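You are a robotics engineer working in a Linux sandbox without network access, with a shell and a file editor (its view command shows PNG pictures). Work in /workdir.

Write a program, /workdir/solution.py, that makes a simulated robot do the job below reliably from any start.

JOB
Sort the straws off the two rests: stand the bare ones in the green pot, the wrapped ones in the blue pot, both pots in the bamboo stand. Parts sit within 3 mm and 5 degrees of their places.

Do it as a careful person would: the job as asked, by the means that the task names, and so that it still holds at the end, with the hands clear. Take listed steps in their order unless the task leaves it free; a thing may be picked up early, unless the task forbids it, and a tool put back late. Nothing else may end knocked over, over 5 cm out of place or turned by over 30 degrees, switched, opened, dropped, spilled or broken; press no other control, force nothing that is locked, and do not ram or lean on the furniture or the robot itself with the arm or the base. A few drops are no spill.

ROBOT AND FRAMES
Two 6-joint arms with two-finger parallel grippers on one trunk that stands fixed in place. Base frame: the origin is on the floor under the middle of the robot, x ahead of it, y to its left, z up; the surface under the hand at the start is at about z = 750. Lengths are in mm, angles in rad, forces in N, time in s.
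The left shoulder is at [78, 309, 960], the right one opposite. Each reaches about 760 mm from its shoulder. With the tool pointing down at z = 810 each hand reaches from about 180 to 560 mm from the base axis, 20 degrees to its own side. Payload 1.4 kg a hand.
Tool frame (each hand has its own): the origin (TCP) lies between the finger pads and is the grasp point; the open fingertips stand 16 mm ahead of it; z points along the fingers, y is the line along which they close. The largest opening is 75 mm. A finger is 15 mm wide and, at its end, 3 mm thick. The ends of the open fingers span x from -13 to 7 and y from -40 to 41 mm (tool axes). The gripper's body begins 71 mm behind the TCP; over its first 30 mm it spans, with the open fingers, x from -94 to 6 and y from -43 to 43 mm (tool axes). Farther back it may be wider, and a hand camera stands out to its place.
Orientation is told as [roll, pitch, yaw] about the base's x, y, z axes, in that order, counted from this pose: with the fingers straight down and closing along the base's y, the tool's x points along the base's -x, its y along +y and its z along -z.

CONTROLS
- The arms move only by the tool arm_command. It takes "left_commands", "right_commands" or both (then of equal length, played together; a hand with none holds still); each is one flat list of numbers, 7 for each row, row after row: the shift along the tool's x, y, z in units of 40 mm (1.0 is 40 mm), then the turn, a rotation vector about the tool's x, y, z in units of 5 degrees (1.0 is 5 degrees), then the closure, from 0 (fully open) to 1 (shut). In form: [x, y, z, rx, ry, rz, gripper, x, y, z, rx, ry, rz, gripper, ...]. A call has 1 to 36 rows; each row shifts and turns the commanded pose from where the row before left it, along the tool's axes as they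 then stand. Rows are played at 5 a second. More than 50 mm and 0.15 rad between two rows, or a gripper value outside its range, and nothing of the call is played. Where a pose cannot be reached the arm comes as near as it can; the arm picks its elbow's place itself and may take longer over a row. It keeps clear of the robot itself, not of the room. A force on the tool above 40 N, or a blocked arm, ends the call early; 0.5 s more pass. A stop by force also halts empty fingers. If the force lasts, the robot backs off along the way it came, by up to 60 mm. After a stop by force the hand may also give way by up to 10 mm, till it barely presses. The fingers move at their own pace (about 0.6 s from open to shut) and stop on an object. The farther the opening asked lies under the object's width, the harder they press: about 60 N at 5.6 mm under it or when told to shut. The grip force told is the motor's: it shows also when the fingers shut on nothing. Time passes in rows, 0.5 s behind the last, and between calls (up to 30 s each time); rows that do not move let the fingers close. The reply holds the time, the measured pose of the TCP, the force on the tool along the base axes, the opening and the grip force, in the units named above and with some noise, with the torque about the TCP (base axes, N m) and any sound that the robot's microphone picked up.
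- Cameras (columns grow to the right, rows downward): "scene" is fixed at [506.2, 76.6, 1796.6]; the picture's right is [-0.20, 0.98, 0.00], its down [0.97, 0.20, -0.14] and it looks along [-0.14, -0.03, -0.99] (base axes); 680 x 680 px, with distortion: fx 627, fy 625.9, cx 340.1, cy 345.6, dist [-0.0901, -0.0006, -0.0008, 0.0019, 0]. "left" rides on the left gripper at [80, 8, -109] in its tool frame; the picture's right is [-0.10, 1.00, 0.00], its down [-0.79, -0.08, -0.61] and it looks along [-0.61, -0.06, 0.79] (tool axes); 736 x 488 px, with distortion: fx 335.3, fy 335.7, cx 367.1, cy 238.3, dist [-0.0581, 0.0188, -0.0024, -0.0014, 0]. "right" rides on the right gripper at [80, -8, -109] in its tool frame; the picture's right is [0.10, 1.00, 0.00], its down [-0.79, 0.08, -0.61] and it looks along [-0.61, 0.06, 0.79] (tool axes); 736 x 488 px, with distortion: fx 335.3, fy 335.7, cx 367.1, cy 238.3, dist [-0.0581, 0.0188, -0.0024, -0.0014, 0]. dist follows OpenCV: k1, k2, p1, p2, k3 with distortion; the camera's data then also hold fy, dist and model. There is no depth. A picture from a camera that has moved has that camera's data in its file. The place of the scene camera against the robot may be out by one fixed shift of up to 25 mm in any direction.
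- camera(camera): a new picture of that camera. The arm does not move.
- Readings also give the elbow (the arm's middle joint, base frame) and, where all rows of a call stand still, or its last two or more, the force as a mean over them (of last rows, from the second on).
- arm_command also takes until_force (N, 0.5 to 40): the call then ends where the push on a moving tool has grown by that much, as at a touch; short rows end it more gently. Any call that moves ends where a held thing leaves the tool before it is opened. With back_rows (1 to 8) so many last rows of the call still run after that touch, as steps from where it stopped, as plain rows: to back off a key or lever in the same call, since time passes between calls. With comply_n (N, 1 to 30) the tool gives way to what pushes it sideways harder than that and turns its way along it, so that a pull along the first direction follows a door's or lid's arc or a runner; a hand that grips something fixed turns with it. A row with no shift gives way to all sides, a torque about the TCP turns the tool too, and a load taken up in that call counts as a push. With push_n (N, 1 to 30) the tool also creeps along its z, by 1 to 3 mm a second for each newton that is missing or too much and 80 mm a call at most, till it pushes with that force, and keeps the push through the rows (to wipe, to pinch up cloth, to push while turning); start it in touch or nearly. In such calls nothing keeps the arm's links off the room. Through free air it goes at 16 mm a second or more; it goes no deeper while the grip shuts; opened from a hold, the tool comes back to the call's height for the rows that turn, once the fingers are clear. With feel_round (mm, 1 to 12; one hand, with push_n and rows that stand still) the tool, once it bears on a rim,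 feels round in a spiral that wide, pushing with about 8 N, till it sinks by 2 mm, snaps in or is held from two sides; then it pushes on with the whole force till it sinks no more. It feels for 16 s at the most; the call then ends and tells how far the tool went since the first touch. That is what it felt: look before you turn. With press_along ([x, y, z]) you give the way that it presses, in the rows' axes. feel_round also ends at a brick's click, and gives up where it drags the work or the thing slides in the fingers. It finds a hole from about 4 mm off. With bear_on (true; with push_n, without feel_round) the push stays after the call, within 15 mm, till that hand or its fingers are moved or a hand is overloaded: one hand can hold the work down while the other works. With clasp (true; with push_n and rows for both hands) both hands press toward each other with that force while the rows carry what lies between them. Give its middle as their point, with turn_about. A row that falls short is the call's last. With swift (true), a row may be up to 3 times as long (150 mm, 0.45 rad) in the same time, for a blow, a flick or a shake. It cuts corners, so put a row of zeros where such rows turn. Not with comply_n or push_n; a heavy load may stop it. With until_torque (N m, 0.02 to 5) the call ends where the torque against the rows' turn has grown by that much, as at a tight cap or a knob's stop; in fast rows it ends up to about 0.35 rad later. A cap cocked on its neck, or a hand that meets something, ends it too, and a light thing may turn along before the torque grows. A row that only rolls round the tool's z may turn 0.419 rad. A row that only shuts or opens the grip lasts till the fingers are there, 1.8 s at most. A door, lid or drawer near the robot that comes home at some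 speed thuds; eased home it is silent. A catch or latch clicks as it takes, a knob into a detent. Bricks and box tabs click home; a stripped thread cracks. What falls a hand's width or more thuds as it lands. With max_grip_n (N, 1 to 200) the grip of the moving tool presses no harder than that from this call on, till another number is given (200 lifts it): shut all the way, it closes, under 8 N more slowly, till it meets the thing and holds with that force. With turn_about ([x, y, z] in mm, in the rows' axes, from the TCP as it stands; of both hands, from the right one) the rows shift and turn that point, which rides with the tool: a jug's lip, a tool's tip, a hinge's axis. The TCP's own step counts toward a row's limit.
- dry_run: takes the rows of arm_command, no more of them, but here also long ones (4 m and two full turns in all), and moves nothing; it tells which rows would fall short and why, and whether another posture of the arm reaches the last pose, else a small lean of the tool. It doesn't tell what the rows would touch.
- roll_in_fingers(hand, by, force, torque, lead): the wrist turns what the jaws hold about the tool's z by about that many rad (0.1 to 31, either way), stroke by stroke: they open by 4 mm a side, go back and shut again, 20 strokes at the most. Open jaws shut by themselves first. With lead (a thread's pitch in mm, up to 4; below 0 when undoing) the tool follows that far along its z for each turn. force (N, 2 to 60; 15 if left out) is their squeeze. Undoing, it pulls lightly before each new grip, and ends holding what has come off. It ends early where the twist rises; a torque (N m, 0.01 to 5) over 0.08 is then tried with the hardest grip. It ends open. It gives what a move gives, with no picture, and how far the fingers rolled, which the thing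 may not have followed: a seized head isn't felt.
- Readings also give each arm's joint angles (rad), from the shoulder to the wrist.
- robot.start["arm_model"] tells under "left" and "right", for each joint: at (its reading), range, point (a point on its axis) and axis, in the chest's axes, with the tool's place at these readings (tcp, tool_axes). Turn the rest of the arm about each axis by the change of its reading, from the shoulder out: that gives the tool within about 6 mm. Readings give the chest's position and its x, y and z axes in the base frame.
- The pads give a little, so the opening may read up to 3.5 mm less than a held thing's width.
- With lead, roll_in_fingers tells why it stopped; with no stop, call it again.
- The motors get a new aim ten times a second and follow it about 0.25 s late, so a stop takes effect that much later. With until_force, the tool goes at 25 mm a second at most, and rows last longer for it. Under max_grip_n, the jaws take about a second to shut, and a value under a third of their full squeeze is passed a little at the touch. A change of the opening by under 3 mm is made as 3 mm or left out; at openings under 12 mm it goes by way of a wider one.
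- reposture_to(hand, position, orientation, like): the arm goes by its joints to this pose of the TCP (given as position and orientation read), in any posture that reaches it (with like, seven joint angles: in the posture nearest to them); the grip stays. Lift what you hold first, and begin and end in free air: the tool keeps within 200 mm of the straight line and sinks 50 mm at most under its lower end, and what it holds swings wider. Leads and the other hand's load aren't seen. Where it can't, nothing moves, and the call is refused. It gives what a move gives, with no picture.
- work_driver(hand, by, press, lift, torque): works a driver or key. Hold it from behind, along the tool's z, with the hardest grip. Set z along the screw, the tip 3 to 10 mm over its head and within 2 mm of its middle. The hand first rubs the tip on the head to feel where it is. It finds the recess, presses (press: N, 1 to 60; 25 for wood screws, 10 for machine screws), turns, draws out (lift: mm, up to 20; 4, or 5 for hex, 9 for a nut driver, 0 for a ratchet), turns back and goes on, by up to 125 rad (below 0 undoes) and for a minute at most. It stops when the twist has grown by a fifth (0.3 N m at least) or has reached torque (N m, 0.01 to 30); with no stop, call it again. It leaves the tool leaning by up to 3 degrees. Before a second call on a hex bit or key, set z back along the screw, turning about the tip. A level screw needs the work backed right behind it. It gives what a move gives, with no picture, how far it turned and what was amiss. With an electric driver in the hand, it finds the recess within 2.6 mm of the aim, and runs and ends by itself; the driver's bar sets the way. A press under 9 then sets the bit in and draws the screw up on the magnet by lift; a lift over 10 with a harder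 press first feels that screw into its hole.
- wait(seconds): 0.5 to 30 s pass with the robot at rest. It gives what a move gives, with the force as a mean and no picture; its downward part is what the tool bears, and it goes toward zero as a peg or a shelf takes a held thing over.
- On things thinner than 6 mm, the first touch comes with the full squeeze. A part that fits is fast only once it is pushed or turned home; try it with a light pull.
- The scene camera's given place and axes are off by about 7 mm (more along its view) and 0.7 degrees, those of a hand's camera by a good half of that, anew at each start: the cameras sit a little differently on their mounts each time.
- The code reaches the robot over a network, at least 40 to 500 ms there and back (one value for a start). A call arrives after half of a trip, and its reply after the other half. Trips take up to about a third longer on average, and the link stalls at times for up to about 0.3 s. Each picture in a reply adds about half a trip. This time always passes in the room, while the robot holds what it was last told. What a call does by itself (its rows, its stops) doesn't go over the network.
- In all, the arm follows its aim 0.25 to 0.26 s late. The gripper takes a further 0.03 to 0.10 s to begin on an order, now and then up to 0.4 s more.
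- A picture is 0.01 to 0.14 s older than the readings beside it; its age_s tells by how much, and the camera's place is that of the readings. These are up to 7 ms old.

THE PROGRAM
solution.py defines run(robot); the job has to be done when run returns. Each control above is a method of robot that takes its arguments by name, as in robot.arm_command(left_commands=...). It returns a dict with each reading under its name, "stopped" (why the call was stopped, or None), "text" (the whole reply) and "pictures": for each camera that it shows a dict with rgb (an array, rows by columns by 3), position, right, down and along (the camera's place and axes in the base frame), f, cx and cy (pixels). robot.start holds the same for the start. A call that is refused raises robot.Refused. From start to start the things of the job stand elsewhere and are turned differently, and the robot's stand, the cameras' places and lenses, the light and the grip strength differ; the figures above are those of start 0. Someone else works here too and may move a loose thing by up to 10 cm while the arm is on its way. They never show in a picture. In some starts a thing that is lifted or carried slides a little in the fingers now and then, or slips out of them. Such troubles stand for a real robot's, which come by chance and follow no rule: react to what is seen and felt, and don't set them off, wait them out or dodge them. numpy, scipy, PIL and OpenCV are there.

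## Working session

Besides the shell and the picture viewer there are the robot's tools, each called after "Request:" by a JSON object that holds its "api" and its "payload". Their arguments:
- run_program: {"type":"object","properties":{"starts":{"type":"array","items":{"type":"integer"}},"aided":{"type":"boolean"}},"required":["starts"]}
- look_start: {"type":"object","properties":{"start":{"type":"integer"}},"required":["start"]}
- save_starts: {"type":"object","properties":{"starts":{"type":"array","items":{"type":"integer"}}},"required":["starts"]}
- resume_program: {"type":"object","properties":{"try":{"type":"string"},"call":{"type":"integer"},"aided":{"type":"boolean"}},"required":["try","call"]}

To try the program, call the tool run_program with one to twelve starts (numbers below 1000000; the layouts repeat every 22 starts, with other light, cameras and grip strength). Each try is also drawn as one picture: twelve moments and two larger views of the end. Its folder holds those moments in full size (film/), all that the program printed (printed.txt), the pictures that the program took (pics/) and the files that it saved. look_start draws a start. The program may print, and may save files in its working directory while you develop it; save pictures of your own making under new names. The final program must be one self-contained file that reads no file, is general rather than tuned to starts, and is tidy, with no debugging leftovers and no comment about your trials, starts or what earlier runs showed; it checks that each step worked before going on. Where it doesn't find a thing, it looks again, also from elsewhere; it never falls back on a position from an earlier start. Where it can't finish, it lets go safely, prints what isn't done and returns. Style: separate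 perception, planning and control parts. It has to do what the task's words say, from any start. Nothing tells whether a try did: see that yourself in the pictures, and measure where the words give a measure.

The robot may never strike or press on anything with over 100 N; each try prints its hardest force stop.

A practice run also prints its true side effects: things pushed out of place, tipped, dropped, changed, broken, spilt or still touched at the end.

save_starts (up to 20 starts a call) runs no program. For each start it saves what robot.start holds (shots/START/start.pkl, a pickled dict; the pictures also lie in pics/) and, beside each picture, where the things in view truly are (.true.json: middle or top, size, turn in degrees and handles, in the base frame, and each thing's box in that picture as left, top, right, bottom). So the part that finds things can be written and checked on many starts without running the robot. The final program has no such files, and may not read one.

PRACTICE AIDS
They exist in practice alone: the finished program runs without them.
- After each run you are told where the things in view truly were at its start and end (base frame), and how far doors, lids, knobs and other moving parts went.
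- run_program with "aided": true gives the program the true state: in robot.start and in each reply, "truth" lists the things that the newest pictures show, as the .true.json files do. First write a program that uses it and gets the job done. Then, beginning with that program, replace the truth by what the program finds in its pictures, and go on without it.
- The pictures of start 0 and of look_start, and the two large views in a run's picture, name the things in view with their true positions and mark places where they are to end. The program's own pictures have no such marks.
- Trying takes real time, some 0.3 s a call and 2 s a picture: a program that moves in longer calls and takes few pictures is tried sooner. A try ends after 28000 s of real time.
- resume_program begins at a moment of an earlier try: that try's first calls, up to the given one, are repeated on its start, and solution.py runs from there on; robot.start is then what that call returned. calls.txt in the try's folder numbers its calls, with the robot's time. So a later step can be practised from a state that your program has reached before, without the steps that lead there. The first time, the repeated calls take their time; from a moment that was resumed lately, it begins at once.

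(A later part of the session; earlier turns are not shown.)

View /workdir/runs/012_start93/film.png

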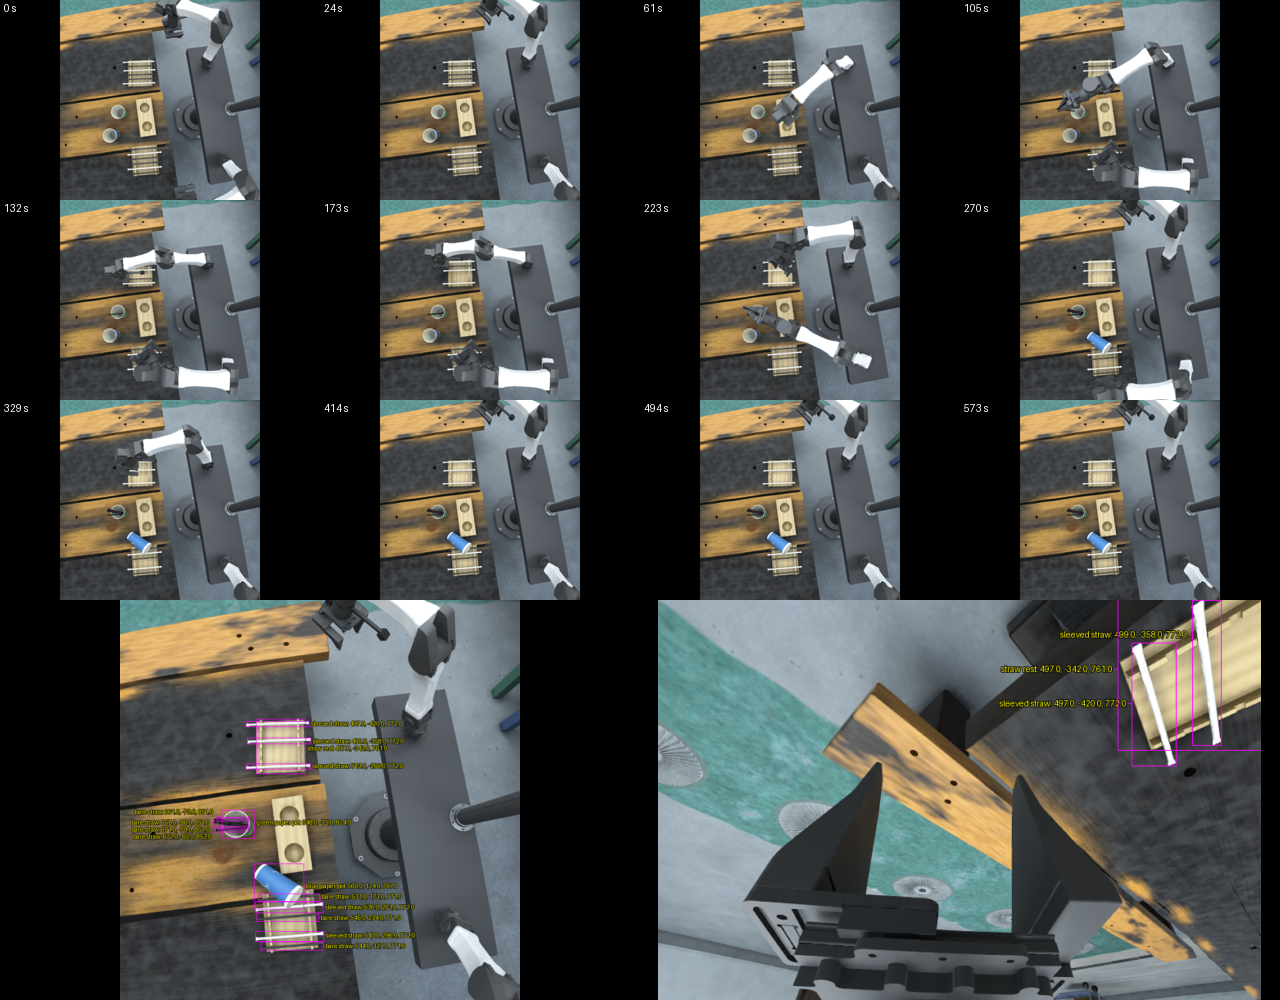

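```bash
cd /workdir/dev; wc src/*.py; cat src/1_geometry.py src/2_models.py
```

```text
   188    918   6956 src/1_geometry.py
   287   1707  13434 src/2_models.py
   581   3714  30733 src/3_perception.py
   476   3140  24352 src/4_planning.py
   108    564   5206 src/5_control.py
   547   2713  26750 src/6_task.py
  2187  12756 107431 total
"""Sort straws into two pots and stand the pots in the bamboo stand.

The parts of the file, in order: geometry, models of the things, perception,
planning, control and the task. Lengths are in mm and angles in rad.
"""
import collections
import contextlib
import functools
import itertools

import cv2
import numpy as np
from scipy.ndimage import gaussian_filter1d, map_coordinates, maximum_filter1d
from scipy.spatial import ConvexHull
from scipy.spatial.transform import Rotation

# ============================================================================
# Geometry: poses, convex shapes and the arms' kinematics
# ============================================================================

TABLE = 750.0
DEG = np.pi / 180
UP = np.array([0.0, 0.0, 1.0])
HANDS = ("left", "right")
SIDE = {"left": 1, "right": -1}
TOOL_DOWN = np.diag([-1.0, 1.0, -1.0, 1.0])
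FULL_OPENING = 75.0
JOINT_LOW = np.array([-2.583, -1.536, 0.52, -1.536, 0.035, -2.059])  # the elbow stays a little bent
JOINT_HIGH = np.array([3.019, 2.059, 3.054, 1.536, 3.107, 2.059])


def unit(vector):
    return vector / (np.linalg.norm(vector, axis=-1, keepdims=True) + 1e-12)


def shift(x=0.0, y=0.0, z=0.0):
    pose = np.eye(4)
    pose[:3, 3] = x, y, z
    return pose


def turn(axis, angle):
    i, j = {"x": (1, 2), "y": (2, 0), "z": (0, 1)}[axis]
    pose = np.eye(4)
    pose[i, i] = pose[j, j] = np.cos(angle)
    pose[j, i] = np.sin(angle)
    pose[i, j] = -pose[j, i]
    return pose


def inverse(pose):
    result = np.eye(4)
    result[:3, :3] = pose[:3, :3].T
    result[:3, 3] = -pose[:3, :3].T @ pose[:3, 3]
    return result


def apply(pose, points):
    return np.asarray(points, float) @ pose[:3, :3].T + pose[:3, 3]


def from_twist(twist):
    """The pose given by a rotation vector and a shift."""
    pose = shift(*twist[3:])
    pose[:3, :3] = Rotation.from_rotvec(twist[:3]).as_matrix()
    return pose


def to_twist(pose):
    return np.r_[Rotation.from_matrix(pose[:3, :3]).as_rotvec(), pose[:3, 3]]


def from_axes(axes, origin):
    pose = shift(*origin)
    pose[:3, :3] = Rotation.from_matrix(np.transpose(axes)).as_matrix()
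    return pose


def between(first, second, share):
    return first @ from_twist(to_twist(inverse(first) @ second) * share)


def tool_pose(point, heading, pitch):
    """Fingers down at pitch 0, level along the heading at a quarter turn."""
    return shift(*point) @ turn("z", heading) @ turn("y", -pitch) @ TOOL_DOWN


def bearing(vector):
    return np.arctan2(vector[1], vector[0])


def box(xs, ys, zs):
    return np.array(list(itertools.product(xs, ys, zs)), float)


def ring(radius, height, angles):
    return np.stack([radius * np.cos(angles), radius * np.sin(angles), np.full(len(angles), height)], 1)


def rings(*levels):
    """Corners of a round shape about z, from (radius, height) pairs."""
    return np.vstack([ring(radius, height, np.arange(16) * np.pi / 8) for radius, height in levels])


class Convex:
    """A convex solid, kept as its corners and its bounding planes."""

    def __init__(self, corners):
        self.corners = np.asarray(corners, float)
        self.planes = np.unique(ConvexHull(self.corners).equations.round(5), axis=0)

    def heights(self, points):
        return points @ self.planes[:, :3].T + self.planes[:, 3]

    def distance(self, points):
        """Never more than the true distance; negative inside."""
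        return self.heights(points).max(-1)

    def blocks(self, points, eye, margin):
        """Which lines of sight from the eye to the points cross the solid, grown by the margin."""
        start = self.heights(eye) - margin
        slope = self.heights(points) - margin - start
        crossing = -start / np.where(abs(slope) < 1e-9, 1e-9, slope)
        enter = np.where(slope < 0, crossing, 0).max(-1)
        leave = np.where(slope >= 0, crossing, 1).min(-1)
        return np.maximum(enter, 0) < np.minimum(leave, 1)


# What the readings miss, with its spread: joint offsets, place and tilt of the arm's base,
# sag of three joints, link lengths, and a remainder at the tool that changes with the posture.
OFFSET, BASE, SAG, LINK, REMAINDER = slice(0, 6), slice(6, 11), slice(11, 14), slice(14, 17), slice(17, 23)
ERROR_SPREAD = np.r_[np.array([0.5, 1.5, 3.5, 2.0, 1.2, 2.5]) * DEG, 12, 5, 5, 0.3 * DEG, 0.7 * DEG,
                     np.array([0.7, 0.7, 0.5]) * DEG, 1.5, 1.5, 1.5, np.full(3, 0.15 * DEG), np.full(3, 0.6)]
NO_ERROR = np.zeros(len(ERROR_SPREAD))


def arm_base(side):
    return np.array([60.0, 300.0 * side, 960.0])


def arm_frames(side, joints, error=NO_ERROR):
    """Frames of the shoulder, the elbow, the wrist and the tool."""
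    levers = np.sin(np.cumsum(joints[1:4]))
    q = joints + error[OFFSET]
    q[1:4] += error[SAG] * levers
    base, link = error[BASE], error[LINK]
    shoulder = (shift(*(arm_base(side) + base[:3])) @ turn("x", base[3]) @ turn("y", base[4])
                @ turn("z", -side * q[0]) @ shift(20) @ turn("y", q[1]))
    elbow = shoulder @ shift(z=264 + link[0]) @ turn("y", q[2] - np.pi / 2)
    wrist = elbow @ shift(245 + link[1], 0, 60) @ turn("y", q[3] - np.pi / 2)
    tool = (wrist @ shift(z=-74) @ turn("x", side * (q[4] - np.pi / 2)) @ turn("z", side * q[5])
            @ shift(-44, 0, link[2] - 166.3) @ TOOL_DOWN)
    if error[REMAINDER].any():
        tool = tool @ from_twist(error[REMAINDER])
    return shoulder, elbow, wrist, tool


def ideal_joints(side, pose):
    """Joint angles of an arm without errors for a tool pose, or None beyond its reach."""
    centre = apply(pose, [-44, 0, -166.3]) - arm_base(side)
    azimuth = bearing(centre)
    wrist = turn("z", -azimuth) @ pose @ TOOL_DOWN
    pitch = np.arctan2(wrist[0, 2], wrist[2, 2])
    out = np.hypot(centre[0], centre[1]) - 20 + 74 * np.sin(pitch)
    rise = centre[2] + 74 * np.cos(pitch)
    upper, fore, span = 264.0, np.hypot(245, 60), np.hypot(out, rise)
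    if not 50 < span < upper + fore:
        return None
    shoulder = np.arctan2(out, rise) - np.arccos((upper ** 2 + span ** 2 - fore ** 2) / (2 * upper * span))
    elbow = np.arccos((span ** 2 - upper ** 2 - fore ** 2) / (2 * upper * fore)) + np.arctan2(60, 245)
    return np.array([-side * azimuth, shoulder, elbow, pitch + np.pi - shoulder - elbow,
                     np.pi / 2 - side * np.arcsin(np.clip(wrist[1, 2], -1, 1)),
                     side * np.arctan2(wrist[1, 0], wrist[1, 1])])


def solve_joints(side, pose, error, margin=0.06):
    """Joint readings at which the tool truly has the pose, or None outside the joints' range."""
    aim = shift(*-error[BASE][:3]) @ pose
    for _ in range(3):
        joints = ideal_joints(side, aim)
        if joints is None:
            return None
        joints = joints - error[OFFSET]
        aim = pose @ inverse(arm_frames(side, joints, error)[3]) @ aim
    inside = (joints > JOINT_LOW + margin).all() and (joints < JOINT_HIGH - margin).all()
    return joints if inside else None


# ============================================================================
# Models of the things: their solids, and the edges that they show in a picture
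# ============================================================================

GREY, WHITE, GREEN, BLUE, EITHER = range(5)  # picture channels for edges; in the last, either side may be the brighter


def edge_rows(points, tangents, brighter, channel):
    """One row for each edge point: place, direction, way to the brighter side, channel."""
    columns = [np.broadcast_to(column, points.shape) for column in (points, tangents, brighter)]
    return np.hstack(columns + [np.full((len(points), 1), channel)])


def line_edge(start, end, count, brighter, channel=GREY):
    start, end = np.array(start, float), np.array(end, float)
    points = start + (np.arange(count)[:, None] + 0.5) / count * (end - start)
    return edge_rows(points, unit(end - start), np.array(brighter, float), channel)


def arc_edge(centre, radius, angles, outward, upward, channel=GREY):
    out = ring(1.0, 0.0, angles)
    return edge_rows(centre + radius * out, np.cross(UP, out), outward * out + upward * UP, channel)


class Body:
    """Something rigid whose pose in its parent's frame is estimated."""

    size = 6
    parts = ()
    slack = 0.1  # how much thicker or thinner than its model it may look
    SURE = 0.85  # the share of its edges that the scene camera finds as long as it has not moved
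    NEAR_MISSES = ()  # shifts along its x at which many of its edges would seem to fit as well

    def __init__(self, name, state, parent=None):
        self.name, self.state, self.parent = name, state, parent

    @property
    def pose(self):
        return self.state if self.parent is None else self.parent.pose @ self.state

    @property
    def place(self):
        return self.pose[:3, 3]

    @property
    def axis(self):
        return self.pose[:3, 2]

    def lineage(self):
        return [self] + ([] if self.parent is None else self.parent.lineage())

    def moved(self, state, step):
        pose = shift(*(state[:3, 3] + step[3:]))
        pose[:3, :3] = Rotation.from_rotvec(step[:3]).as_matrix() @ state[:3, :3]
        return pose

    def motion(self):
        """The body's turn and shift, along the world's axes, for a unit step of each of its unknowns."""
        return np.eye(6) if self.parent is None else np.kron(np.eye(2), self.parent.pose[:3, :3])

    def edges(self, eye):
        return np.zeros((0, 10))

    def distance(self, points):
        local = apply(inverse(self.pose), points)
        return np.min([part.distance(local) for part in self.parts], axis=0)


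class Stand(Body):
    """The bamboo block; x runs along it."""

    HALF_LENGTH, HALF_WIDTH, HEIGHT = 124.9, 51.8, 30.0
    HOLE_OFFSET, HOLE_RADIUS, HOLE_FLOOR = 62.4, 32.4, 8.0
    PATTERN_HEIGHT, PATTERN_TURNS = HEIGHT, np.arange(0, 180, 4) * DEG
    parts = (Convex(box((-HALF_LENGTH, HALF_LENGTH), (-HALF_WIDTH, HALF_WIDTH), (0, HEIGHT))),)

    def holes(self):
        """Middles of the two holes' floors, from right to left."""
        holes = apply(self.pose, [[way * self.HOLE_OFFSET, 0, self.HOLE_FLOOR] for way in (-1, 1)])
        return holes[np.argsort(holes[:, 1])]

    def edges(self, eye):
        x, y, z = self.HALF_LENGTH, self.HALF_WIDTH, self.HEIGHT
        rows = []
        for way in (-1, 1):
            rows += [line_edge([5 - x, way * y, z], [x - 5, way * y, z], 24, [0, -way, 0]),
                     line_edge([way * x, 5 - y, z], [way * x, y - 5, z], 12, [-way, 0, 0]),
                     arc_edge([way * self.HOLE_OFFSET, 0, z], self.HOLE_RADIUS, np.arange(24) * np.pi / 12, 1, 0)]
        return np.vstack(rows)

    @classmethod
    def pattern(cls, x, y):
        """Brightness from above, and where it counts."""
        outside = np.maximum(abs(x) - cls.HALF_LENGTH, abs(y) - cls.HALF_WIDTH)
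        hole = np.hypot(abs(x) - cls.HOLE_OFFSET, y) < cls.HOLE_RADIUS
        return (outside < 0) * (1 - 0.45 * hole), outside < 14


class Rest(Body):
    """A plate with two notched ribs; the straws lie along its y."""

    HALF_X, HALF_Y, PLATE = 94.9, 84.9, 5.7
    RIB_OFFSET, RIB_HALF, RIB_TOP = 65.0, 3.9, 22.0
    NOTCHES, STRAW_HEIGHT = 31.0 * (np.arange(6) - 2.5), 21.8
    PATTERN_HEIGHT, PATTERN_TURNS = 10.0, np.arange(0, 180, 4) * DEG
    NEAR_MISSES = (16, -16, 31, -31, 8, -8, 23, -23)
    parts = (Convex(box((-HALF_X, HALF_X), (-HALF_Y, HALF_Y), (0, PLATE))),
             Convex(box((-HALF_X, HALF_X), (RIB_OFFSET - RIB_HALF, RIB_OFFSET + RIB_HALF), (0, RIB_TOP))),
             Convex(box((-HALF_X, HALF_X), (-RIB_OFFSET - RIB_HALF, RIB_HALF - RIB_OFFSET), (0, RIB_TOP))))

    def notch_pose(self, notch, drawn=0.0):
        """The pose in the rest of a straw that lies in that notch, shifted along itself."""
        return shift(notch, drawn, self.STRAW_HEIGHT) @ turn("x", np.pi / 2)

    def edges(self, eye):
        x, y, z = self.HALF_X, self.HALF_Y, self.PLATE
        rows = []
        for way in (-1, 1):
            if way * eye[0] < x:
                rows.append(line_edge([way * x, -50, z], [way * x, 50, z], 10, [-way, 0, 0]))
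            if way * eye[1] < y + 0.3 * eye[2]:
                rows.append(line_edge([8 - x, way * y, z], [x - 8, way * y, z], 22, [0, -way, 0]))
            for tooth, flank in itertools.product(self.NOTCHES[1:] - 15.5, (-1, 1)):
                rib = way * self.RIB_OFFSET + flank * self.RIB_HALF
                rows.append(line_edge([tooth - 7, rib, self.RIB_TOP], [tooth + 7, rib, self.RIB_TOP], 2, [0, -flank, 0]))
        points = np.vstack(rows)
        shaded = self.parts[1].blocks(points[:, :3], eye, 1.5) | self.parts[2].blocks(points[:, :3], eye, 1.5)
        return points[~shaded | (points[:, 2] > z)]

    @classmethod
    def pattern(cls, x, y):
        outside = np.maximum(abs(x) - cls.HALF_X, abs(y) - cls.HALF_Y)
        notch = abs(x[..., None] - cls.NOTCHES).min(-1) < 8
        rib = abs(abs(y) - cls.RIB_OFFSET) < cls.RIB_HALF
        return (outside < 0) * (1 + 0.4 * rib), (outside < 14) & ~notch


class Pot(Body):
    """A tapered paper pot; its origin is the middle of its foot."""

    FOOT_RADIUS, TOP_RADIUS, RIM_RADIUS, HEIGHT, FLOOR = 28.06, 40.2, 41.2, 148.4, 4.0
    BAND, SURE = (9.4, 135.7), 0.6
    PATTERN_HEIGHT, PATTERN_TURNS = HEIGHT, (0.0,)
    parts = (Convex(rings((FOOT_RADIUS, 0), (RIM_RADIUS, HEIGHT))),)

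    def __init__(self, name, state, parent=None):
        super().__init__(name, state, parent)
        self.colour, self.straws = None, []
        self.tried, self.sets = False, 0
        self.squeeze = 1.0  # how far a grip flattens it along its y

    @property
    def slack(self):
        return 0.3 if self.parent is None else 1.5

    @classmethod
    def radius(cls, height):
        return cls.FOOT_RADIUS + (cls.TOP_RADIUS - cls.FOOT_RADIUS) * height / cls.HEIGHT

    def edges(self, eye):
        scale = np.array([1, self.squeeze, 1])
        eye = eye / scale
        facing, ratio = bearing(eye), self.radius(eye[2]) / np.hypot(eye[0], eye[1])
        rows = [np.zeros((0, 10))]
        if self.colour is not None and ratio < 0.7:
            half, count = np.arccos(ratio), min(int(18 * np.hypot(*unit(eye)[:2])), 14)
            for out in ring(1.0, 0.0, facing + np.array([-half, half])):
                low, high = (out * self.radius(z) + z * UP for z in (15, 128))
                rows.append(line_edge(low, high, count, -out, self.colour))
            angles = facing + np.linspace(-0.7, 0.7, 10) * half
            for height, upward in zip(self.BAND, (1, -1)):
                if abs(eye[2] - height) < 2 * np.hypot(eye[0], eye[1]):
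                    rows.append(arc_edge(height * UP, self.radius(height), angles, 0, upward, self.colour))
        if eye[2] > self.HEIGHT + 30:
            angles = facing + np.pi + np.linspace(-1, 1, 32) * (1.3 if eye[2] < 600 else 3.04)
            rows.append(arc_edge(self.HEIGHT * UP, self.RIM_RADIUS, angles, -1, 0, WHITE))
        return np.vstack(rows) * np.r_[scale, np.ones(7)]

    @classmethod
    def pattern(cls, x, y):
        outside = np.hypot(x, y) - cls.RIM_RADIUS
        return (outside < 0) * (1 + 0.5 * (outside > -5)), (outside < 12) & (outside > -18)


class Sheaf(Body):
    """The room that straws standing in a pot may take up above its rim."""

    def __init__(self, pot, *newcomers):
        super().__init__("sheaf", pot.pose)
        self.top = pot.FLOOR + max(2 * straw.half for straw in [*pot.straws, *newcomers])
        radius = pot.RIM_RADIUS + 0.36 * (self.top - pot.HEIGHT)
        self.parts = (Convex(rings((pot.RIM_RADIUS, pot.HEIGHT), (radius, self.top - 12), (radius - 8, self.top))),)


class Straw(Body):
    """A bare (black) or wrapped (white) straw along its own z."""

    def __init__(self, wrapped, state, parent=None):
        super().__init__("wrapped straw" if wrapped else "bare straw", state, parent)
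        self.wrapped, self.tries = wrapped, 0
        # It is brighter or darker than its ground, and can be told from it at some least contrast.
        self.sign, self.channel, self.contrast = (1, WHITE, 25) if wrapped else (-1, GREY, 8)
        self.radius, self.half, self.slack = (3.9, 110.0, 0.6) if wrapped else (3.4, 100.0, 0.3)
        self.parts = (Convex(rings((self.radius, -self.half), (self.radius, self.half))),)

    def ends(self):
        return apply(self.pose, [-self.half * UP, self.half * UP])

    def beside(self, points, lengths=1.0):
        """Which points lie on the straw or in its shadow, if it were that many times as long."""
        local = apply(inverse(self.pose), points)
        return (np.hypot(local[..., 0], local[..., 1]) < 15) & (abs(local[..., 2]) < lengths * self.half)

    def edges(self, eye):
        across = unit(np.cross(UP, eye))
        reach = 56 if isinstance(self.parent, Rest) and not self.wrapped else self.half - 14
        count = int(reach / np.clip(np.linalg.norm(eye) / 80, 3, 5))
        channel = EITHER if self.wrapped and isinstance(self.parent, Hand) else self.channel  # white is dark against lamps
        return np.vstack([line_edge(out * self.radius - reach * UP, out * self.radius + reach * UP,
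                                    count, -self.sign * out, channel) for out in (across, -across)])


class Fingers(Body):
    """The outline of the fully open fingers, from which a hand camera's mount is measured."""

    # Stretches of one finger's outline (x, y beyond its pad, z), points on each, way to the background.
    OUTLINE = (((5.4, -0.2, 14.7), (5.8, 2.7, 15.4), 2, (0, 0, 1)),
               ((5.8, 2.7, 15.4), (5.9, 7.6, -12.0), 8, (0, 1, 0)),
               ((5.9, 7.6, -12.0), (6.0, 22.1, -46.9), 12, (0, 1, 0)),
               ((1.0, 0.1, 15.2), (-5.4, 0.1, 14.8), 2, (0, -1, 0)),
               ((-5.4, 0.1, 14.8), (-19.4, 0.2, -0.7), 8, (0, -1, 0)),
               ((-19.4, 0.2, -0.7), (-49.2, 2.4, -32.6), 8, (0, -1, 0)))

    def edges(self, eye):
        pad = np.array([0, FULL_OPENING / 2, 0])
        return np.vstack([line_edge((pad + start) * mirror, (pad + end) * mirror, count, mirror * way)
                          for start, end, count, way in self.OUTLINE
                          for mirror in np.array([[1, 1, 1], [1, -1, 1]])])


class Hand(Body):
    """A gripper on its arm; the unknowns are the errors of the arm's readings."""

    size = len(ERROR_SPREAD)
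    # One finger in two convex pieces (x, y beyond its pad, z).
    FINGER = (np.vstack([box((6.5, -8), (0, 3), (16,)), box((6.5, -31), (0, 8), (-12,))]),
              np.vstack([box((6.5, -31), (0, 8), (-12,)), box((6.5, -52), (0, 17), (-33,)),
                         box((6.5, -92), (0, 26), (-54, -66))]))
    BODY = Convex(box((8, -96), (-52, 52), (-55, -82)))
    MOTORS = Convex(box((-12, -76), (-32, 32), (-82, -200)))
    LENS = Convex(apply(shift(80, 0, -109) @ turn("y", -37.6 * DEG), box((-12, 12), (-21, 21), (-22, 1))))
    STALK = Convex(box((-12, 80), (-12, 12), (-124, -112)))
    UPPER_ARM = Convex(box((-40, 40), (-45, 45), (-30, 300)))
    FOREARM = Convex(box((-35, 285), (-45, 45), (-35, 100)))
    WRIST = Convex(box((-45, 45), (-45, 45), (-110, 35)))
    WRIST_MOTOR = Convex(box((30, 92), (-31, 31), (-105, -43)))

    def __init__(self, name):
        super().__init__(name, NO_ERROR)
        self.side, self.joints, self.opening, self.grip = SIDE[name], None, FULL_OPENING, 0.0

    @property
    def pose(self):
        return arm_frames(self.side, self.joints, self.state)[3]

    @property
    def parts(self):
        return self.fingers(self.opening) + [self.BODY, self.MOTORS, self.LENS, self.STALK]

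    @classmethod
    def fingers(cls, opening):
        return [Convex((piece + [0, opening / 2, 0]) * [1, way, 1]) for piece in cls.FINGER for way in (1, -1)]

    def links(self, joints):
        """The arm's links, each as a pose and a solid."""
        shoulder, elbow, wrist, _ = arm_frames(self.side, joints, self.state)
        return [(shoulder, self.UPPER_ARM), (elbow, self.FOREARM), (wrist, self.WRIST), (wrist, self.WRIST_MOTOR)]

    def moved(self, state, step):
        return state + step

    def motion(self):
        pose, steps = self.pose, np.diag(ERROR_SPREAD * 1e-3)
        twists = [to_twist(inverse(pose) @ arm_frames(self.side, self.joints, self.state + step)[3]) for step in steps]
        return np.kron(np.eye(2), pose[:3, :3]) @ np.transpose(twists) / np.diag(steps)
```

```bash
cd /workdir/dev; cat src/4_planning.py
```

```text
# ============================================================================
# Planning: clearance, routes, viewpoints, grasps and releases
# ============================================================================

STRAW_OPENING = 27.0
PLAIN_LEAN = 12 * DEG  # the pitch of the fingers in an easy grasp of a lying straw
# Ways to lead a straw into a pot: its tilt away from the hand (degrees), and how far short of the middle it passes the rim.
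SLANTS = ((6, -5), (0, 0), (12, -10), (0, 9), (-4, 18))
EASY_DROP = 70  # how far a straw may fall in its pot before a gentler way is sought
EASY_STRETCH = 750  # how far from an arm's base a pot can be filled with ease
POT_GRIP_HEIGHT = 86.0
POT_STANDOFF = 58.0  # how far behind its grasp the open hand comes down beside a pot
POT_LIFT = Stand.HEIGHT + 15
ROBOT_BODY = (Convex(box((-100, 180), (-420, 420), (780, 900))),
              Convex(box((10, 115), (245, 355), (880, 1020))), Convex(box((10, 115), (-355, -245), (880, 1020))))
NO_LOAD = np.zeros((0, 3))
StrawMove = collections.namedtuple("StrawMove", "straw hand grasp goal drop berth")
PotMove = collections.namedtuple("PotMove", "cost pot place hand hold goal")


def cloud(solid, spacing):
    """Points spread over a convex solid."""
    first, second = np.triu_indices(len(solid.corners), 1)
    shares = np.linspace(0, 1, 25)[:, None, None]
    points = (solid.corners[first] * shares + solid.corners[second] * (1 - shares)).reshape(-1, 3)
    points = np.vstack([solid.corners, points[solid.distance(points) > -1]])
    kept = np.unique((points / spacing).round(), axis=0, return_index=True)[1]
    return np.vstack([solid.corners, points[kept]])


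@functools.lru_cache(maxsize=None)
def hand_cloud(opening):
    return np.vstack([cloud(part, 6) for part in Hand.fingers(opening)]
                     + [cloud(part, 16) for part in (Hand.BODY, Hand.MOTORS, Hand.LENS, Hand.STALK)])


@functools.lru_cache(maxsize=None)
def link_cloud(solid):
    return cloud(solid, 45 if solid is Hand.FOREARM else 24)


def load_cloud(thing, held):
    """Points of a straw or a pot that has that pose in the tool."""
    if isinstance(thing, Straw):
        return apply(held, np.linspace(-thing.half - 4, thing.half + 4, 20)[:, None] * UP)
    return apply(held, rings(*[(Pot.radius(z), z) for z in np.linspace(0, Pot.HEIGHT, 8)]))


def arm_points(hand, joints):
    """A few points along the forearm and the hand, to keep the two arms apart."""
    _, elbow, wrist, tool = arm_frames(hand.side, joints, hand.state)
    return np.vstack([np.linspace(elbow[:3, 3], wrist[:3, 3], 3), apply(tool, [[-44, 0, -150], [-30, 0, -60], [0, 0, 0]])])


def outward(hand, point):
    """The level direction from the arm's base to a point."""
    return unit((point - arm_base(hand.side)) * [1, 1, 0])


def stretch(hand, point):
    """The level distance from the arm's base."""
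    return np.linalg.norm((point - arm_base(hand.side) - hand.state[BASE][:3])[..., :2], axis=-1)


def raised(pose, height):
    return shift(z=height) @ pose


def backed_off(pose, distance):
    """The pose drawn back on the level, against the way that the fingers point."""
    return shift(*(-distance * unit(pose[:3, 2] * [1, 1, 0]))) @ pose


class Room:
    """What one arm has to keep clear of: the things, the robot's body and the other arm in the given postures."""

    def __init__(self, world, hand, opening, load=NO_LOAD, ignore=(), other_postures=()):
        self.hand = hand
        self.points = np.vstack([hand_cloud(round(opening)), load])
        things = [thing for thing in world.things() if not isinstance(thing.parent, Hand) and thing not in ignore]
        things += [Sheaf(pot) for pot in things if isinstance(pot, Pot) and pot.straws]
        self.solids = [self._entry(thing.pose, part) for thing in things for part in thing.parts]
        self.solids += [self._entry(np.eye(4), part) for part in ROBOT_BODY]
        self.other_arm = [arm_points(world.other(hand), joints) for joints in other_postures]

    @staticmethod
    def _entry(pose, part):
        corners = apply(pose, part.corners)
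        return inverse(pose), part, corners.min(0) - 60, corners.max(0) + 60

    def gap_of(self, points):
        """The least distance of the points from the table and the solids, up to 60 mm."""
        gap = min(60.0, points[:, 2].min() - TABLE)
        points = points[points[:, 2] < TABLE + 330]
        for back, part, low, high in self.solids:
            near = points[((points > low) & (points < high)).all(1)]
            if len(near):
                gap = min(gap, part.distance(apply(back, near)).min())
        return gap

    def gap(self, joints):
        tool = arm_frames(self.hand.side, joints, self.hand.state)[3]
        links = [apply(pose, link_cloud(solid)) for pose, solid in self.hand.links(joints)[1:]]
        apart = [np.linalg.norm(arm_points(self.hand, joints)[:, None] - points, axis=-1).min() - 190
                 for points in self.other_arm]
        return min([self.gap_of(np.vstack([apply(tool, self.points)] + links))] + apart)

    def joints(self, pose):
        return solve_joints(self.hand.side, pose, self.hand.state)

    def reaches(self, pose, spare):
        """Whether the arm would still reach the pose if it lay that much farther out."""
        return self.joints(shift(*(spare * outward(self.hand, pose[:3, 3]))) @ pose) is not None

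    def admits(self, poses, margin):
        """Whether the arm reaches all the poses and keeps the margin at each."""
        postures = []
        for pose in poses:
            postures.append(self.joints(pose))
            if postures[-1] is None:
                return False
        return all(self.gap(joints) >= margin for joints in postures)

    def route(self, goal):
        """Postures that lead from the present one to the goal, or None. Near a tight end the margin tapers off."""
        start = self.hand.joints
        ends = [(joints, self.gap(joints) - 3) for joints in (start, goal)]
        for margin, taper in ((22, 50), (14, 20), (7, 0)):
            for vias in self._detours(start, goal):
                stops = [start] + vias + [goal]
                if all(joints is not None for joints in vias) and all(
                        self.gap(joints) >= min([margin] + [gap + taper * abs(joints - end).max() for end, gap in ends])
                        for first, second in zip(stops, stops[1:])
                        for joints in np.linspace(first, second, 2 + int(abs(second - first).max() / 0.04))[1:]):
                    return stops[1:]
        return None

    def _detours(self, start, goal):
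        ends = [arm_frames(self.hand.side, joints, self.hand.state)[3] for joints in (start, goal)]
        yield []
        for rise, back in itertools.product((50, 110, 190, 280), (0, 25, 50, 120)):
            lifted = [self.joints(shift(*(rise * UP - back * outward(self.hand, pose[:3, 3]))) @ pose) for pose in ends]
            yield from ([lifted[0]], [lifted[1]], lifted)
        random = np.random.default_rng(0)
        for count in [1] * 120 + [2] * 200:
            yield [self.joints(shift(*random.normal([-40, 0, 100], 90)) @ between(*ends, share))
                   for share in np.sort(random.uniform(size=count))]

    def level_route(self, start, goal, margin=7.0):
        """Poses that lead a load from the start to the goal in straight lines, as low as can be, or None."""
        across = unit(np.cross(UP, goal[:3, 3] - start[:3, 3]))
        for rise, aside in itertools.product((0, 50, 130, 230), (0, 30, -30, 60, -60, 100, -100, 140, -140)):
            first, last = raised(start, rise), raised(goal, rise)
            stops = [start, first, shift(*(aside * across)) @ between(first, last, 0.5), last, goal]
            poses = [between(a, b, share) for a, b in zip(stops, stops[1:])
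                     for share in np.linspace(0, 1, 2 + int(np.linalg.norm(b[:3, 3] - a[:3, 3]) / 12))[1:]]
            if self.admits(poses, margin):
                return [pose for pose, needed in zip(stops[1:], (rise, aside, rise, True)) if needed]
        return None


def parking(hand):
    """The posture in which an arm is out of the way and out of the scene camera's view of the things."""
    return ideal_joints(hand.side, tool_pose([250, hand.side * 560, 1020], hand.side * 55 * DEG, 10 * DEG))


def viewpoints(room, camera, target, pitches, distances, swings=(0, 20, -20, 40, -40)):
    """Postures in which the hand's camera shows the target between the fingers, the preferred first."""
    heading = bearing(outward(room.hand, target))
    for swing, distance, pitch in itertools.product(swings, distances, pitches):
        pose = tool_pose(target, heading - room.hand.side * swing * DEG, pitch * DEG)
        pose = pose @ shift(*-(camera.state[:3, 3] + distance * np.array([-np.sin(21 * DEG), 0, np.cos(21 * DEG)])))
        if room.admits([pose], 35):
            yield room.joints(pose)


def above(grasp, height):
    """A pose on the way to a straw: straight down at the last, before that along the leaning fingers."""
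    return raised(backed_off(grasp, max(height - 12, 0) * max(-grasp[2, 0], 0) / abs(grasp[2, 2])), height)


def straw_view(grasp):
    """From here the hand's camera shows the straw that it is about to grasp."""
    return raised(grasp @ shift(35), 65)


def straw_grasps(world, hand, straw, spare):
    """Grasps near the end of a lying straw that will be its top, the preferred first."""
    room = Room(world, hand, STRAW_OPENING, ignore=[straw])
    options = [(0.8 * abs(lean - 2) + abs(stub - 23), way, stub, lean * DEG) for way in (1, -1)
               for stub in (14, 18, 22, 27, 32, 42, 48, 56, 64, 80) for lean in range(-10, 40, 5)]
    for _, way, stub, lean in sorted(options):
        axis = way * straw.axis
        centred = tool_pose(straw.place + (straw.half - stub) * axis, bearing(axis), lean + np.arcsin(axis[2]))
        if not room.reaches(centred, spare):
            continue
        lying_low = centred[2, 3] < TABLE + 14
        for depth in (8.0, 11.0, 13.0, 14.5) if lying_low else (5.0, 8.0):
            pose = centred @ shift(1, 0, -depth)
            if room.admits([pose], -1.5 if lying_low else 3) and room.admits(
                    [above(pose, 12), above(pose, 30), above(pose, 60), straw_view(pose)], 3):
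                yield pose
                break


def footward(held):
    """For a straw with that pose in the tool: the way to its foot, and the tool's pitch at which it lies level."""
    down = held[:3, 2] * np.sign(held[0, 2])
    return down, np.arctan2(-down[2], down[0])


class Insertion:
    """The way of a held straw into a pot: from clear above it, through the mouth, down to the release."""

    def __init__(self, straw, held, sheaf, slant, heading, drop):
        (tilt, short), (down, lean) = slant, footward(held)
        pose = tool_pose(np.zeros(3), heading, np.pi / 2 + lean - tilt * DEG)
        axis, foot = -pose[:3, :3] @ down, apply(pose, held[:3, 3] + straw.half * down)
        passage = sheaf.place + Pot.HEIGHT * UP - ring(short, 0.0, [heading])[0]
        self.descent = [shift(*(passage + axis * z / axis[2] - foot)) @ pose
                        for z in np.linspace(12, Pot.FLOOR + drop - Pot.HEIGHT, 6)]
        self.mouth, self.release, self.drop = self.descent[0], self.descent[-1], drop
        self.clear = raised(self.mouth, sheaf.top - Pot.HEIGHT)
        self.away = raised(backed_off(self.release, 45), 35)


def plan_insertion(world, hand, straw, held, pot, spare):
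    """The way into the pot that lets a straw with that pose in the tool fall the least, or None."""
    room, sheaf = Room(world, hand, STRAW_OPENING, ignore=[straw, pot]), Sheaf(pot, straw)
    heading, margin = bearing(outward(hand, pot.place)), 3 + spare / 5

    def spares_pot(way):
        return all(min(pot.distance(points).min(), sheaf.distance(points).min()) >= margin
                   for points in (apply(pose, room.points) for pose in way.descent[::-1]))

    options = []
    for rank, slant in enumerate(SLANTS):
        drop = next((drop for drop in range(38, int(112 - spare), 6)
                     if spares_pot(Insertion(straw, held, sheaf, slant, heading, drop))), None)
        if drop is not None:
            options += [(5 * rank + 0.3 * abs(swing) + 0.5 * drop, slant, heading + swing * DEG, drop)
                        for swing in range(-45, 46, 15)]
    for _, *choice in sorted(options):
        way = Insertion(straw, held, sheaf, *choice)
        if room.reaches(way.clear, spare) and room.admits([way.release, way.mouth, way.clear, way.away], margin + 4):
            return way
    return None


def nearest_first(hands, point):
    return sorted(hands, key=lambda hand: stretch(hand, point))


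def plan_direct(world, straw, pot, hands, spare):
    """A move that stands the straw in the pot: the first gentle one, else the gentlest of the first few; or None."""
    moves = []
    for hand in nearest_first(hands, straw.place):
        for grasp in straw_grasps(world, hand, straw, spare / 2):
            way = plan_insertion(world, hand, straw, inverse(grasp) @ straw.pose, pot, spare)
            if way is not None:
                moves.append(StrawMove(straw, hand, grasp, way.release, way.drop, None))
                if way.drop <= EASY_DROP or len(moves) == 5:
                    return min(moves, key=lambda move: move.drop)
    return min(moves, key=lambda move: move.drop, default=None)


@contextlib.contextmanager
def supposing(thing, pose):
    """Plan for a while as if the thing had that pose."""
    state, parent = thing.state, thing.parent
    thing.state, thing.parent = pose, None
    try:
        yield
    finally:
        thing.state, thing.parent = state, parent


def berths(world, hand, straw, drawn=1.0):
    """Free notches for the straw, as (rest, pose), with the straw drawn toward the arm; the nearest first."""
    options = []
    for rest in world.all(Rest):
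        taken = [other.state[0, 3] for other in world.all(Straw) if other.parent is rest and other is not straw]
        slide = drawn * np.sign(apply(inverse(rest.pose), arm_base(hand.side))[1]) * (straw.half - rest.RIB_OFFSET - 6)
        options += [(rest, rest.pose @ rest.notch_pose(notch, slide))
                    for notch in rest.NOTCHES if all(abs(notch - other) > 10 for other in taken)]
    return sorted(options, key=lambda option: stretch(hand, option[1][:3, 3]))


def resting_places(world, hand, straw):
    """Every place where a held straw could be put down: the notches, then free spots of the table."""
    for drawn in (1.0, 0.5, 0.0, -0.5):
        yield from berths(world, hand, straw, drawn)
    room, near = Room(world, hand, STRAW_OPENING), world.all(Stand)[0].place[0] + 40
    spots = box(np.arange(near, near + 250, 40), np.arange(-480, 481, 40), (TABLE + 17,))
    for spot in sorted(spots, key=lambda spot: stretch(hand, spot)):
        pose = shift(*spot) @ turn("z", bearing(outward(hand, spot))) @ turn("y", np.pi / 2)
        if room.gap_of(load_cloud(straw, pose)) > 16:
            yield None, pose


def laying(room, held, target, margin):
    """The tool's pose at which a straw with that pose in the tool lies just over the target, or None."""
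    for way, height in itertools.product((1, -1), (1, 2.5, 4)):
        pose = tool_pose(np.zeros(3), bearing(way * target[:3, 2]), footward(held)[1])
        pose = shift(*(target[:3, 3] + height * UP - apply(pose, held[:3, 3]))) @ pose
        if room.admits([pose, above(pose, 12), above(pose, 30), above(pose, 60)], margin):
            return pose
    return None


def plan_straw(world, straw, pot, hands, spare):
    """The direct move of a straw or, if it would then fall far, a move to a better notch first; or None."""
    best = plan_direct(world, straw, pot, hands, spare)
    for hand in nearest_first(hands, straw.place):
        if best is not None and (best.drop <= EASY_DROP or straw.tries > 2):
            break
        room = Room(world, hand, STRAW_OPENING, ignore=[straw])
        grasps = list(itertools.islice(straw_grasps(world, hand, straw, spare / 2), 40))
        for rest, pose in berths(world, hand, straw)[:6] if grasps else []:
            if np.linalg.norm(pose[:3, 3] - straw.place) < 8:
                continue
            with supposing(straw, pose):
                then = plan_direct(world, straw, pot, [hand], spare + 4)
            if then is not None and (best is None or then.drop < best.drop - 15):
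                goals = ((grasp, laying(room, inverse(grasp) @ straw.pose, pose, 4)) for grasp in grasps)
                best = next((StrawMove(straw, hand, grasp, goal, then.drop, (rest, pose))
                             for grasp, goal in goals if goal is not None), best)
    return best


def choose_straw(world, straws, pot, busy):
    """The next move: strays that lie on top first, then the easy straws of the hand that is at work; or None."""
    hands = list(world.hands.values())

    def order(straw):
        hand = nearest_first(hands, straw.place)[0]
        layer = 1 if straw.parent is not None else 0 if straw.place[2] > TABLE + 12 else 2
        return straw.tries > 1, layer, hand is not busy, stretch(hand, straw.place)

    straws = sorted(straws, key=order)
    fresh = itertools.takewhile(lambda straw: straw.parent is not None and straw.tries <= 1, straws)
    direct = (plan_direct(world, straw, pot, hands, 10) for straw in fresh)
    easy = (move for move in direct if move is not None and move.drop <= EASY_DROP)
    others = (plan_straw(world, straw, pot, hands, 10) for straw in straws)
    return next((move for move in itertools.chain(easy, others) if move is not None), None)


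def pot_grip(pitch):
    """The pose of a pot in a tool that holds it from the side."""
    return inverse(tool_pose([-8, 0, POT_GRIP_HEIGHT], 0, pitch))


def pot_hold(held, place, heading, tip=0.0):
    """The tool's pose at which a pot with that pose in the tool stands at the place, upright or tipped forward."""
    grip = inverse(held)
    return shift(*place) @ turn("z", heading) @ turn("y", tip) @ turn("z", -bearing(grip[:3, 2])) @ grip


def pot_approach(hold):
    """The poses by which the open hand comes to a pot; it leaves by the first two."""
    return [raised(backed_off(hold, POT_STANDOFF + 20), 90), raised(backed_off(hold, POT_STANDOFF), 40),
            backed_off(hold, POT_STANDOFF)]


def pot_setting(room, held, place, heading):
    """The hold that sets a pot down. If it has slid so that the hand would come too low, it is tipped a little."""
    holds = [pot_hold(held, place, heading, tip * DEG) for tip in range(9)]
    return next((hold for margin in (3, 1) for hold in holds
                 if room.admits([between(hold, pot_approach(hold)[1], share) for share in (0, 0.2, 0.5)], margin)), holds[0])


def pot_holds(world, hand, pot, held, place, margin):
    """Holds of the pot at a place that have a free way in and out, as (cost, pose), the freest first."""
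    room = Room(world, hand, FULL_OPENING, ignore=[pot])
    options = []
    for swing in range(-64, 65, 8):
        heading = bearing(outward(hand, place)) + swing * DEG
        hold = pot_setting(room, held, place, heading) if pot.parent is hand else pot_hold(held, place, heading)
        poses = [hold, raised(hold, TABLE + POT_LIFT - place[2]), backed_off(hold, POT_STANDOFF / 2)] + pot_approach(hold)
        if room.reaches(hold, margin) and room.admits(poses, margin):
            gap = min(room.gap(room.joints(pose)) for pose in poses)
            options.append((0.08 * abs(swing) - min(gap, 16), hold))
    return sorted(options, key=lambda option: option[0])


def plan_carry(world, hand, pot, held, start, place, margin):
    """The way of a lifted pot to above the place, as (cost, route, hold at the place), or None."""
    room = Room(world, hand, 2 * Pot.radius(POT_GRIP_HEIGHT), load_cloud(pot, held), ignore=[pot])
    for cost, hold in pot_holds(world, hand, pot, held, place, margin)[:3]:
        route = room.level_route(start, raised(hold, TABLE + POT_LIFT - place[2]), margin)
        if route is not None:
            return cost + len(route) + 0.05 * (max(pose[2, 3] for pose in route) - start[2, 3]), route, hold
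    return None


def plan_pot(world, pot, places):
    """The best way to bring the pot to the first of the places that it can go to, or None."""
    picks = []
    for hand, pitch in itertools.product(world.hands.values(), (70, 67, 64, 60)):
        held = pot_grip(pitch * DEG)
        picks += [(cost + 1.2 * (70 - pitch) + 0.04 * stretch(hand, pot.place), hand, held, hold)
                  for cost, hold in pot_holds(world, hand, pot, held, pot.place, 5)[:1]]
    for place in places:
        options = []
        for cost, hand, held, hold in sorted(picks, key=lambda pick: pick[0])[:5]:
            carry = plan_carry(world, hand, pot, held, raised(hold, TABLE + POT_LIFT - pot.place[2]), place, 5)
            if carry is not None:
                options.append(PotMove(cost + carry[0], pot, place, hand, hold, carry[2]))
        if options:
            return min(options, key=lambda move: move.cost)
    return None


def filling_places(world, pot):
    """Other free places on the table within easy reach of both arms and out of the hands' way, with their costs."""
    stand = world.all(Stand)[0]
    places = box(np.arange(stand.place[0], 730, 12), np.arange(-240, 241, 12), (TABLE,))
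    farthest = np.max([stretch(hand, places) for hand in world.hands.values()], axis=0)
    gaps = [thing.distance(places + 3 * UP) - Pot.RIM_RADIUS for thing in world.all((Stand, Rest))]
    gaps += [np.linalg.norm((places - other.place)[:, :2], axis=1) - 108 for other in world.all(Pot) if other is not pot]
    gaps += [straw.distance(places + 22 * UP) - 95 for straw in world.all(Straw) if not isinstance(straw.parent, Hand)]
    gap, way = np.min(gaps, axis=0), np.linalg.norm(places - pot.place, axis=1)
    costs = 0.5 * way + np.maximum(farthest - 680, 0) - 3 * np.minimum(gap, 50)
    free = (farthest < EASY_STRETCH - 20) & (gap > 12) & (way > 25)
    return list(zip(costs[free], places[free]))


def spaced(options):
    """The places of (cost, place) pairs, the cheapest first, leaving out those near an earlier one."""
    places = []
    for _, place in sorted(options, key=lambda option: option[0]):
        if all(np.linalg.norm(place - other) > 30 for other in places):
            places.append(place)
    return places


def plan_staging(world, pots):
    """A move of one of the pots to a filling place that leaves a good one for the other, or None."""
    for pot in pots:
        options = []
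        for cost, place in filling_places(world, pot):
            with supposing(pot, shift(*place)):
                others = [filling_places(world, other) for other in pots if other is not pot]
            if all(others):
                options.append((cost + sum(min(cost for cost, _ in later) for later in others), place))
        move = plan_pot(world, pot, spaced(options)[:12])
        if move is not None:
            return move
    return None


def plan_clearing(world, straw, pot):
    """A move of a pot after which a straw can be brought to its pot, or None."""
    near = [other for other in world.all(Pot) if other is not pot and straw.distance(other.place[None])[0] < 150]
    for other in near + [pot]:
        for place in spaced(filling_places(world, other))[:6]:
            with supposing(other, shift(*place)):
                helps = plan_straw(world, straw, pot, list(world.hands.values()), 10) is not None
            move = plan_pot(world, other, [place]) if helps else None
            if move is not None:
                return move
    return None


def plan_seating(world, places):
    """The move of that pot to its place which best leaves a way for the other, or None."""
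    options = []
    for pot, place in places.items():
        move = plan_pot(world, pot, [place])
        if move is not None:
            with supposing(pot, shift(*place)):
                later = [plan_pot(world, other, [places[other]]) for other in places if other is not pot]
            options.append((move.cost + sum(1000 if after is None else after.cost for after in later), move))
    return min(options, key=lambda option: option[0], default=(0, None))[1]
```

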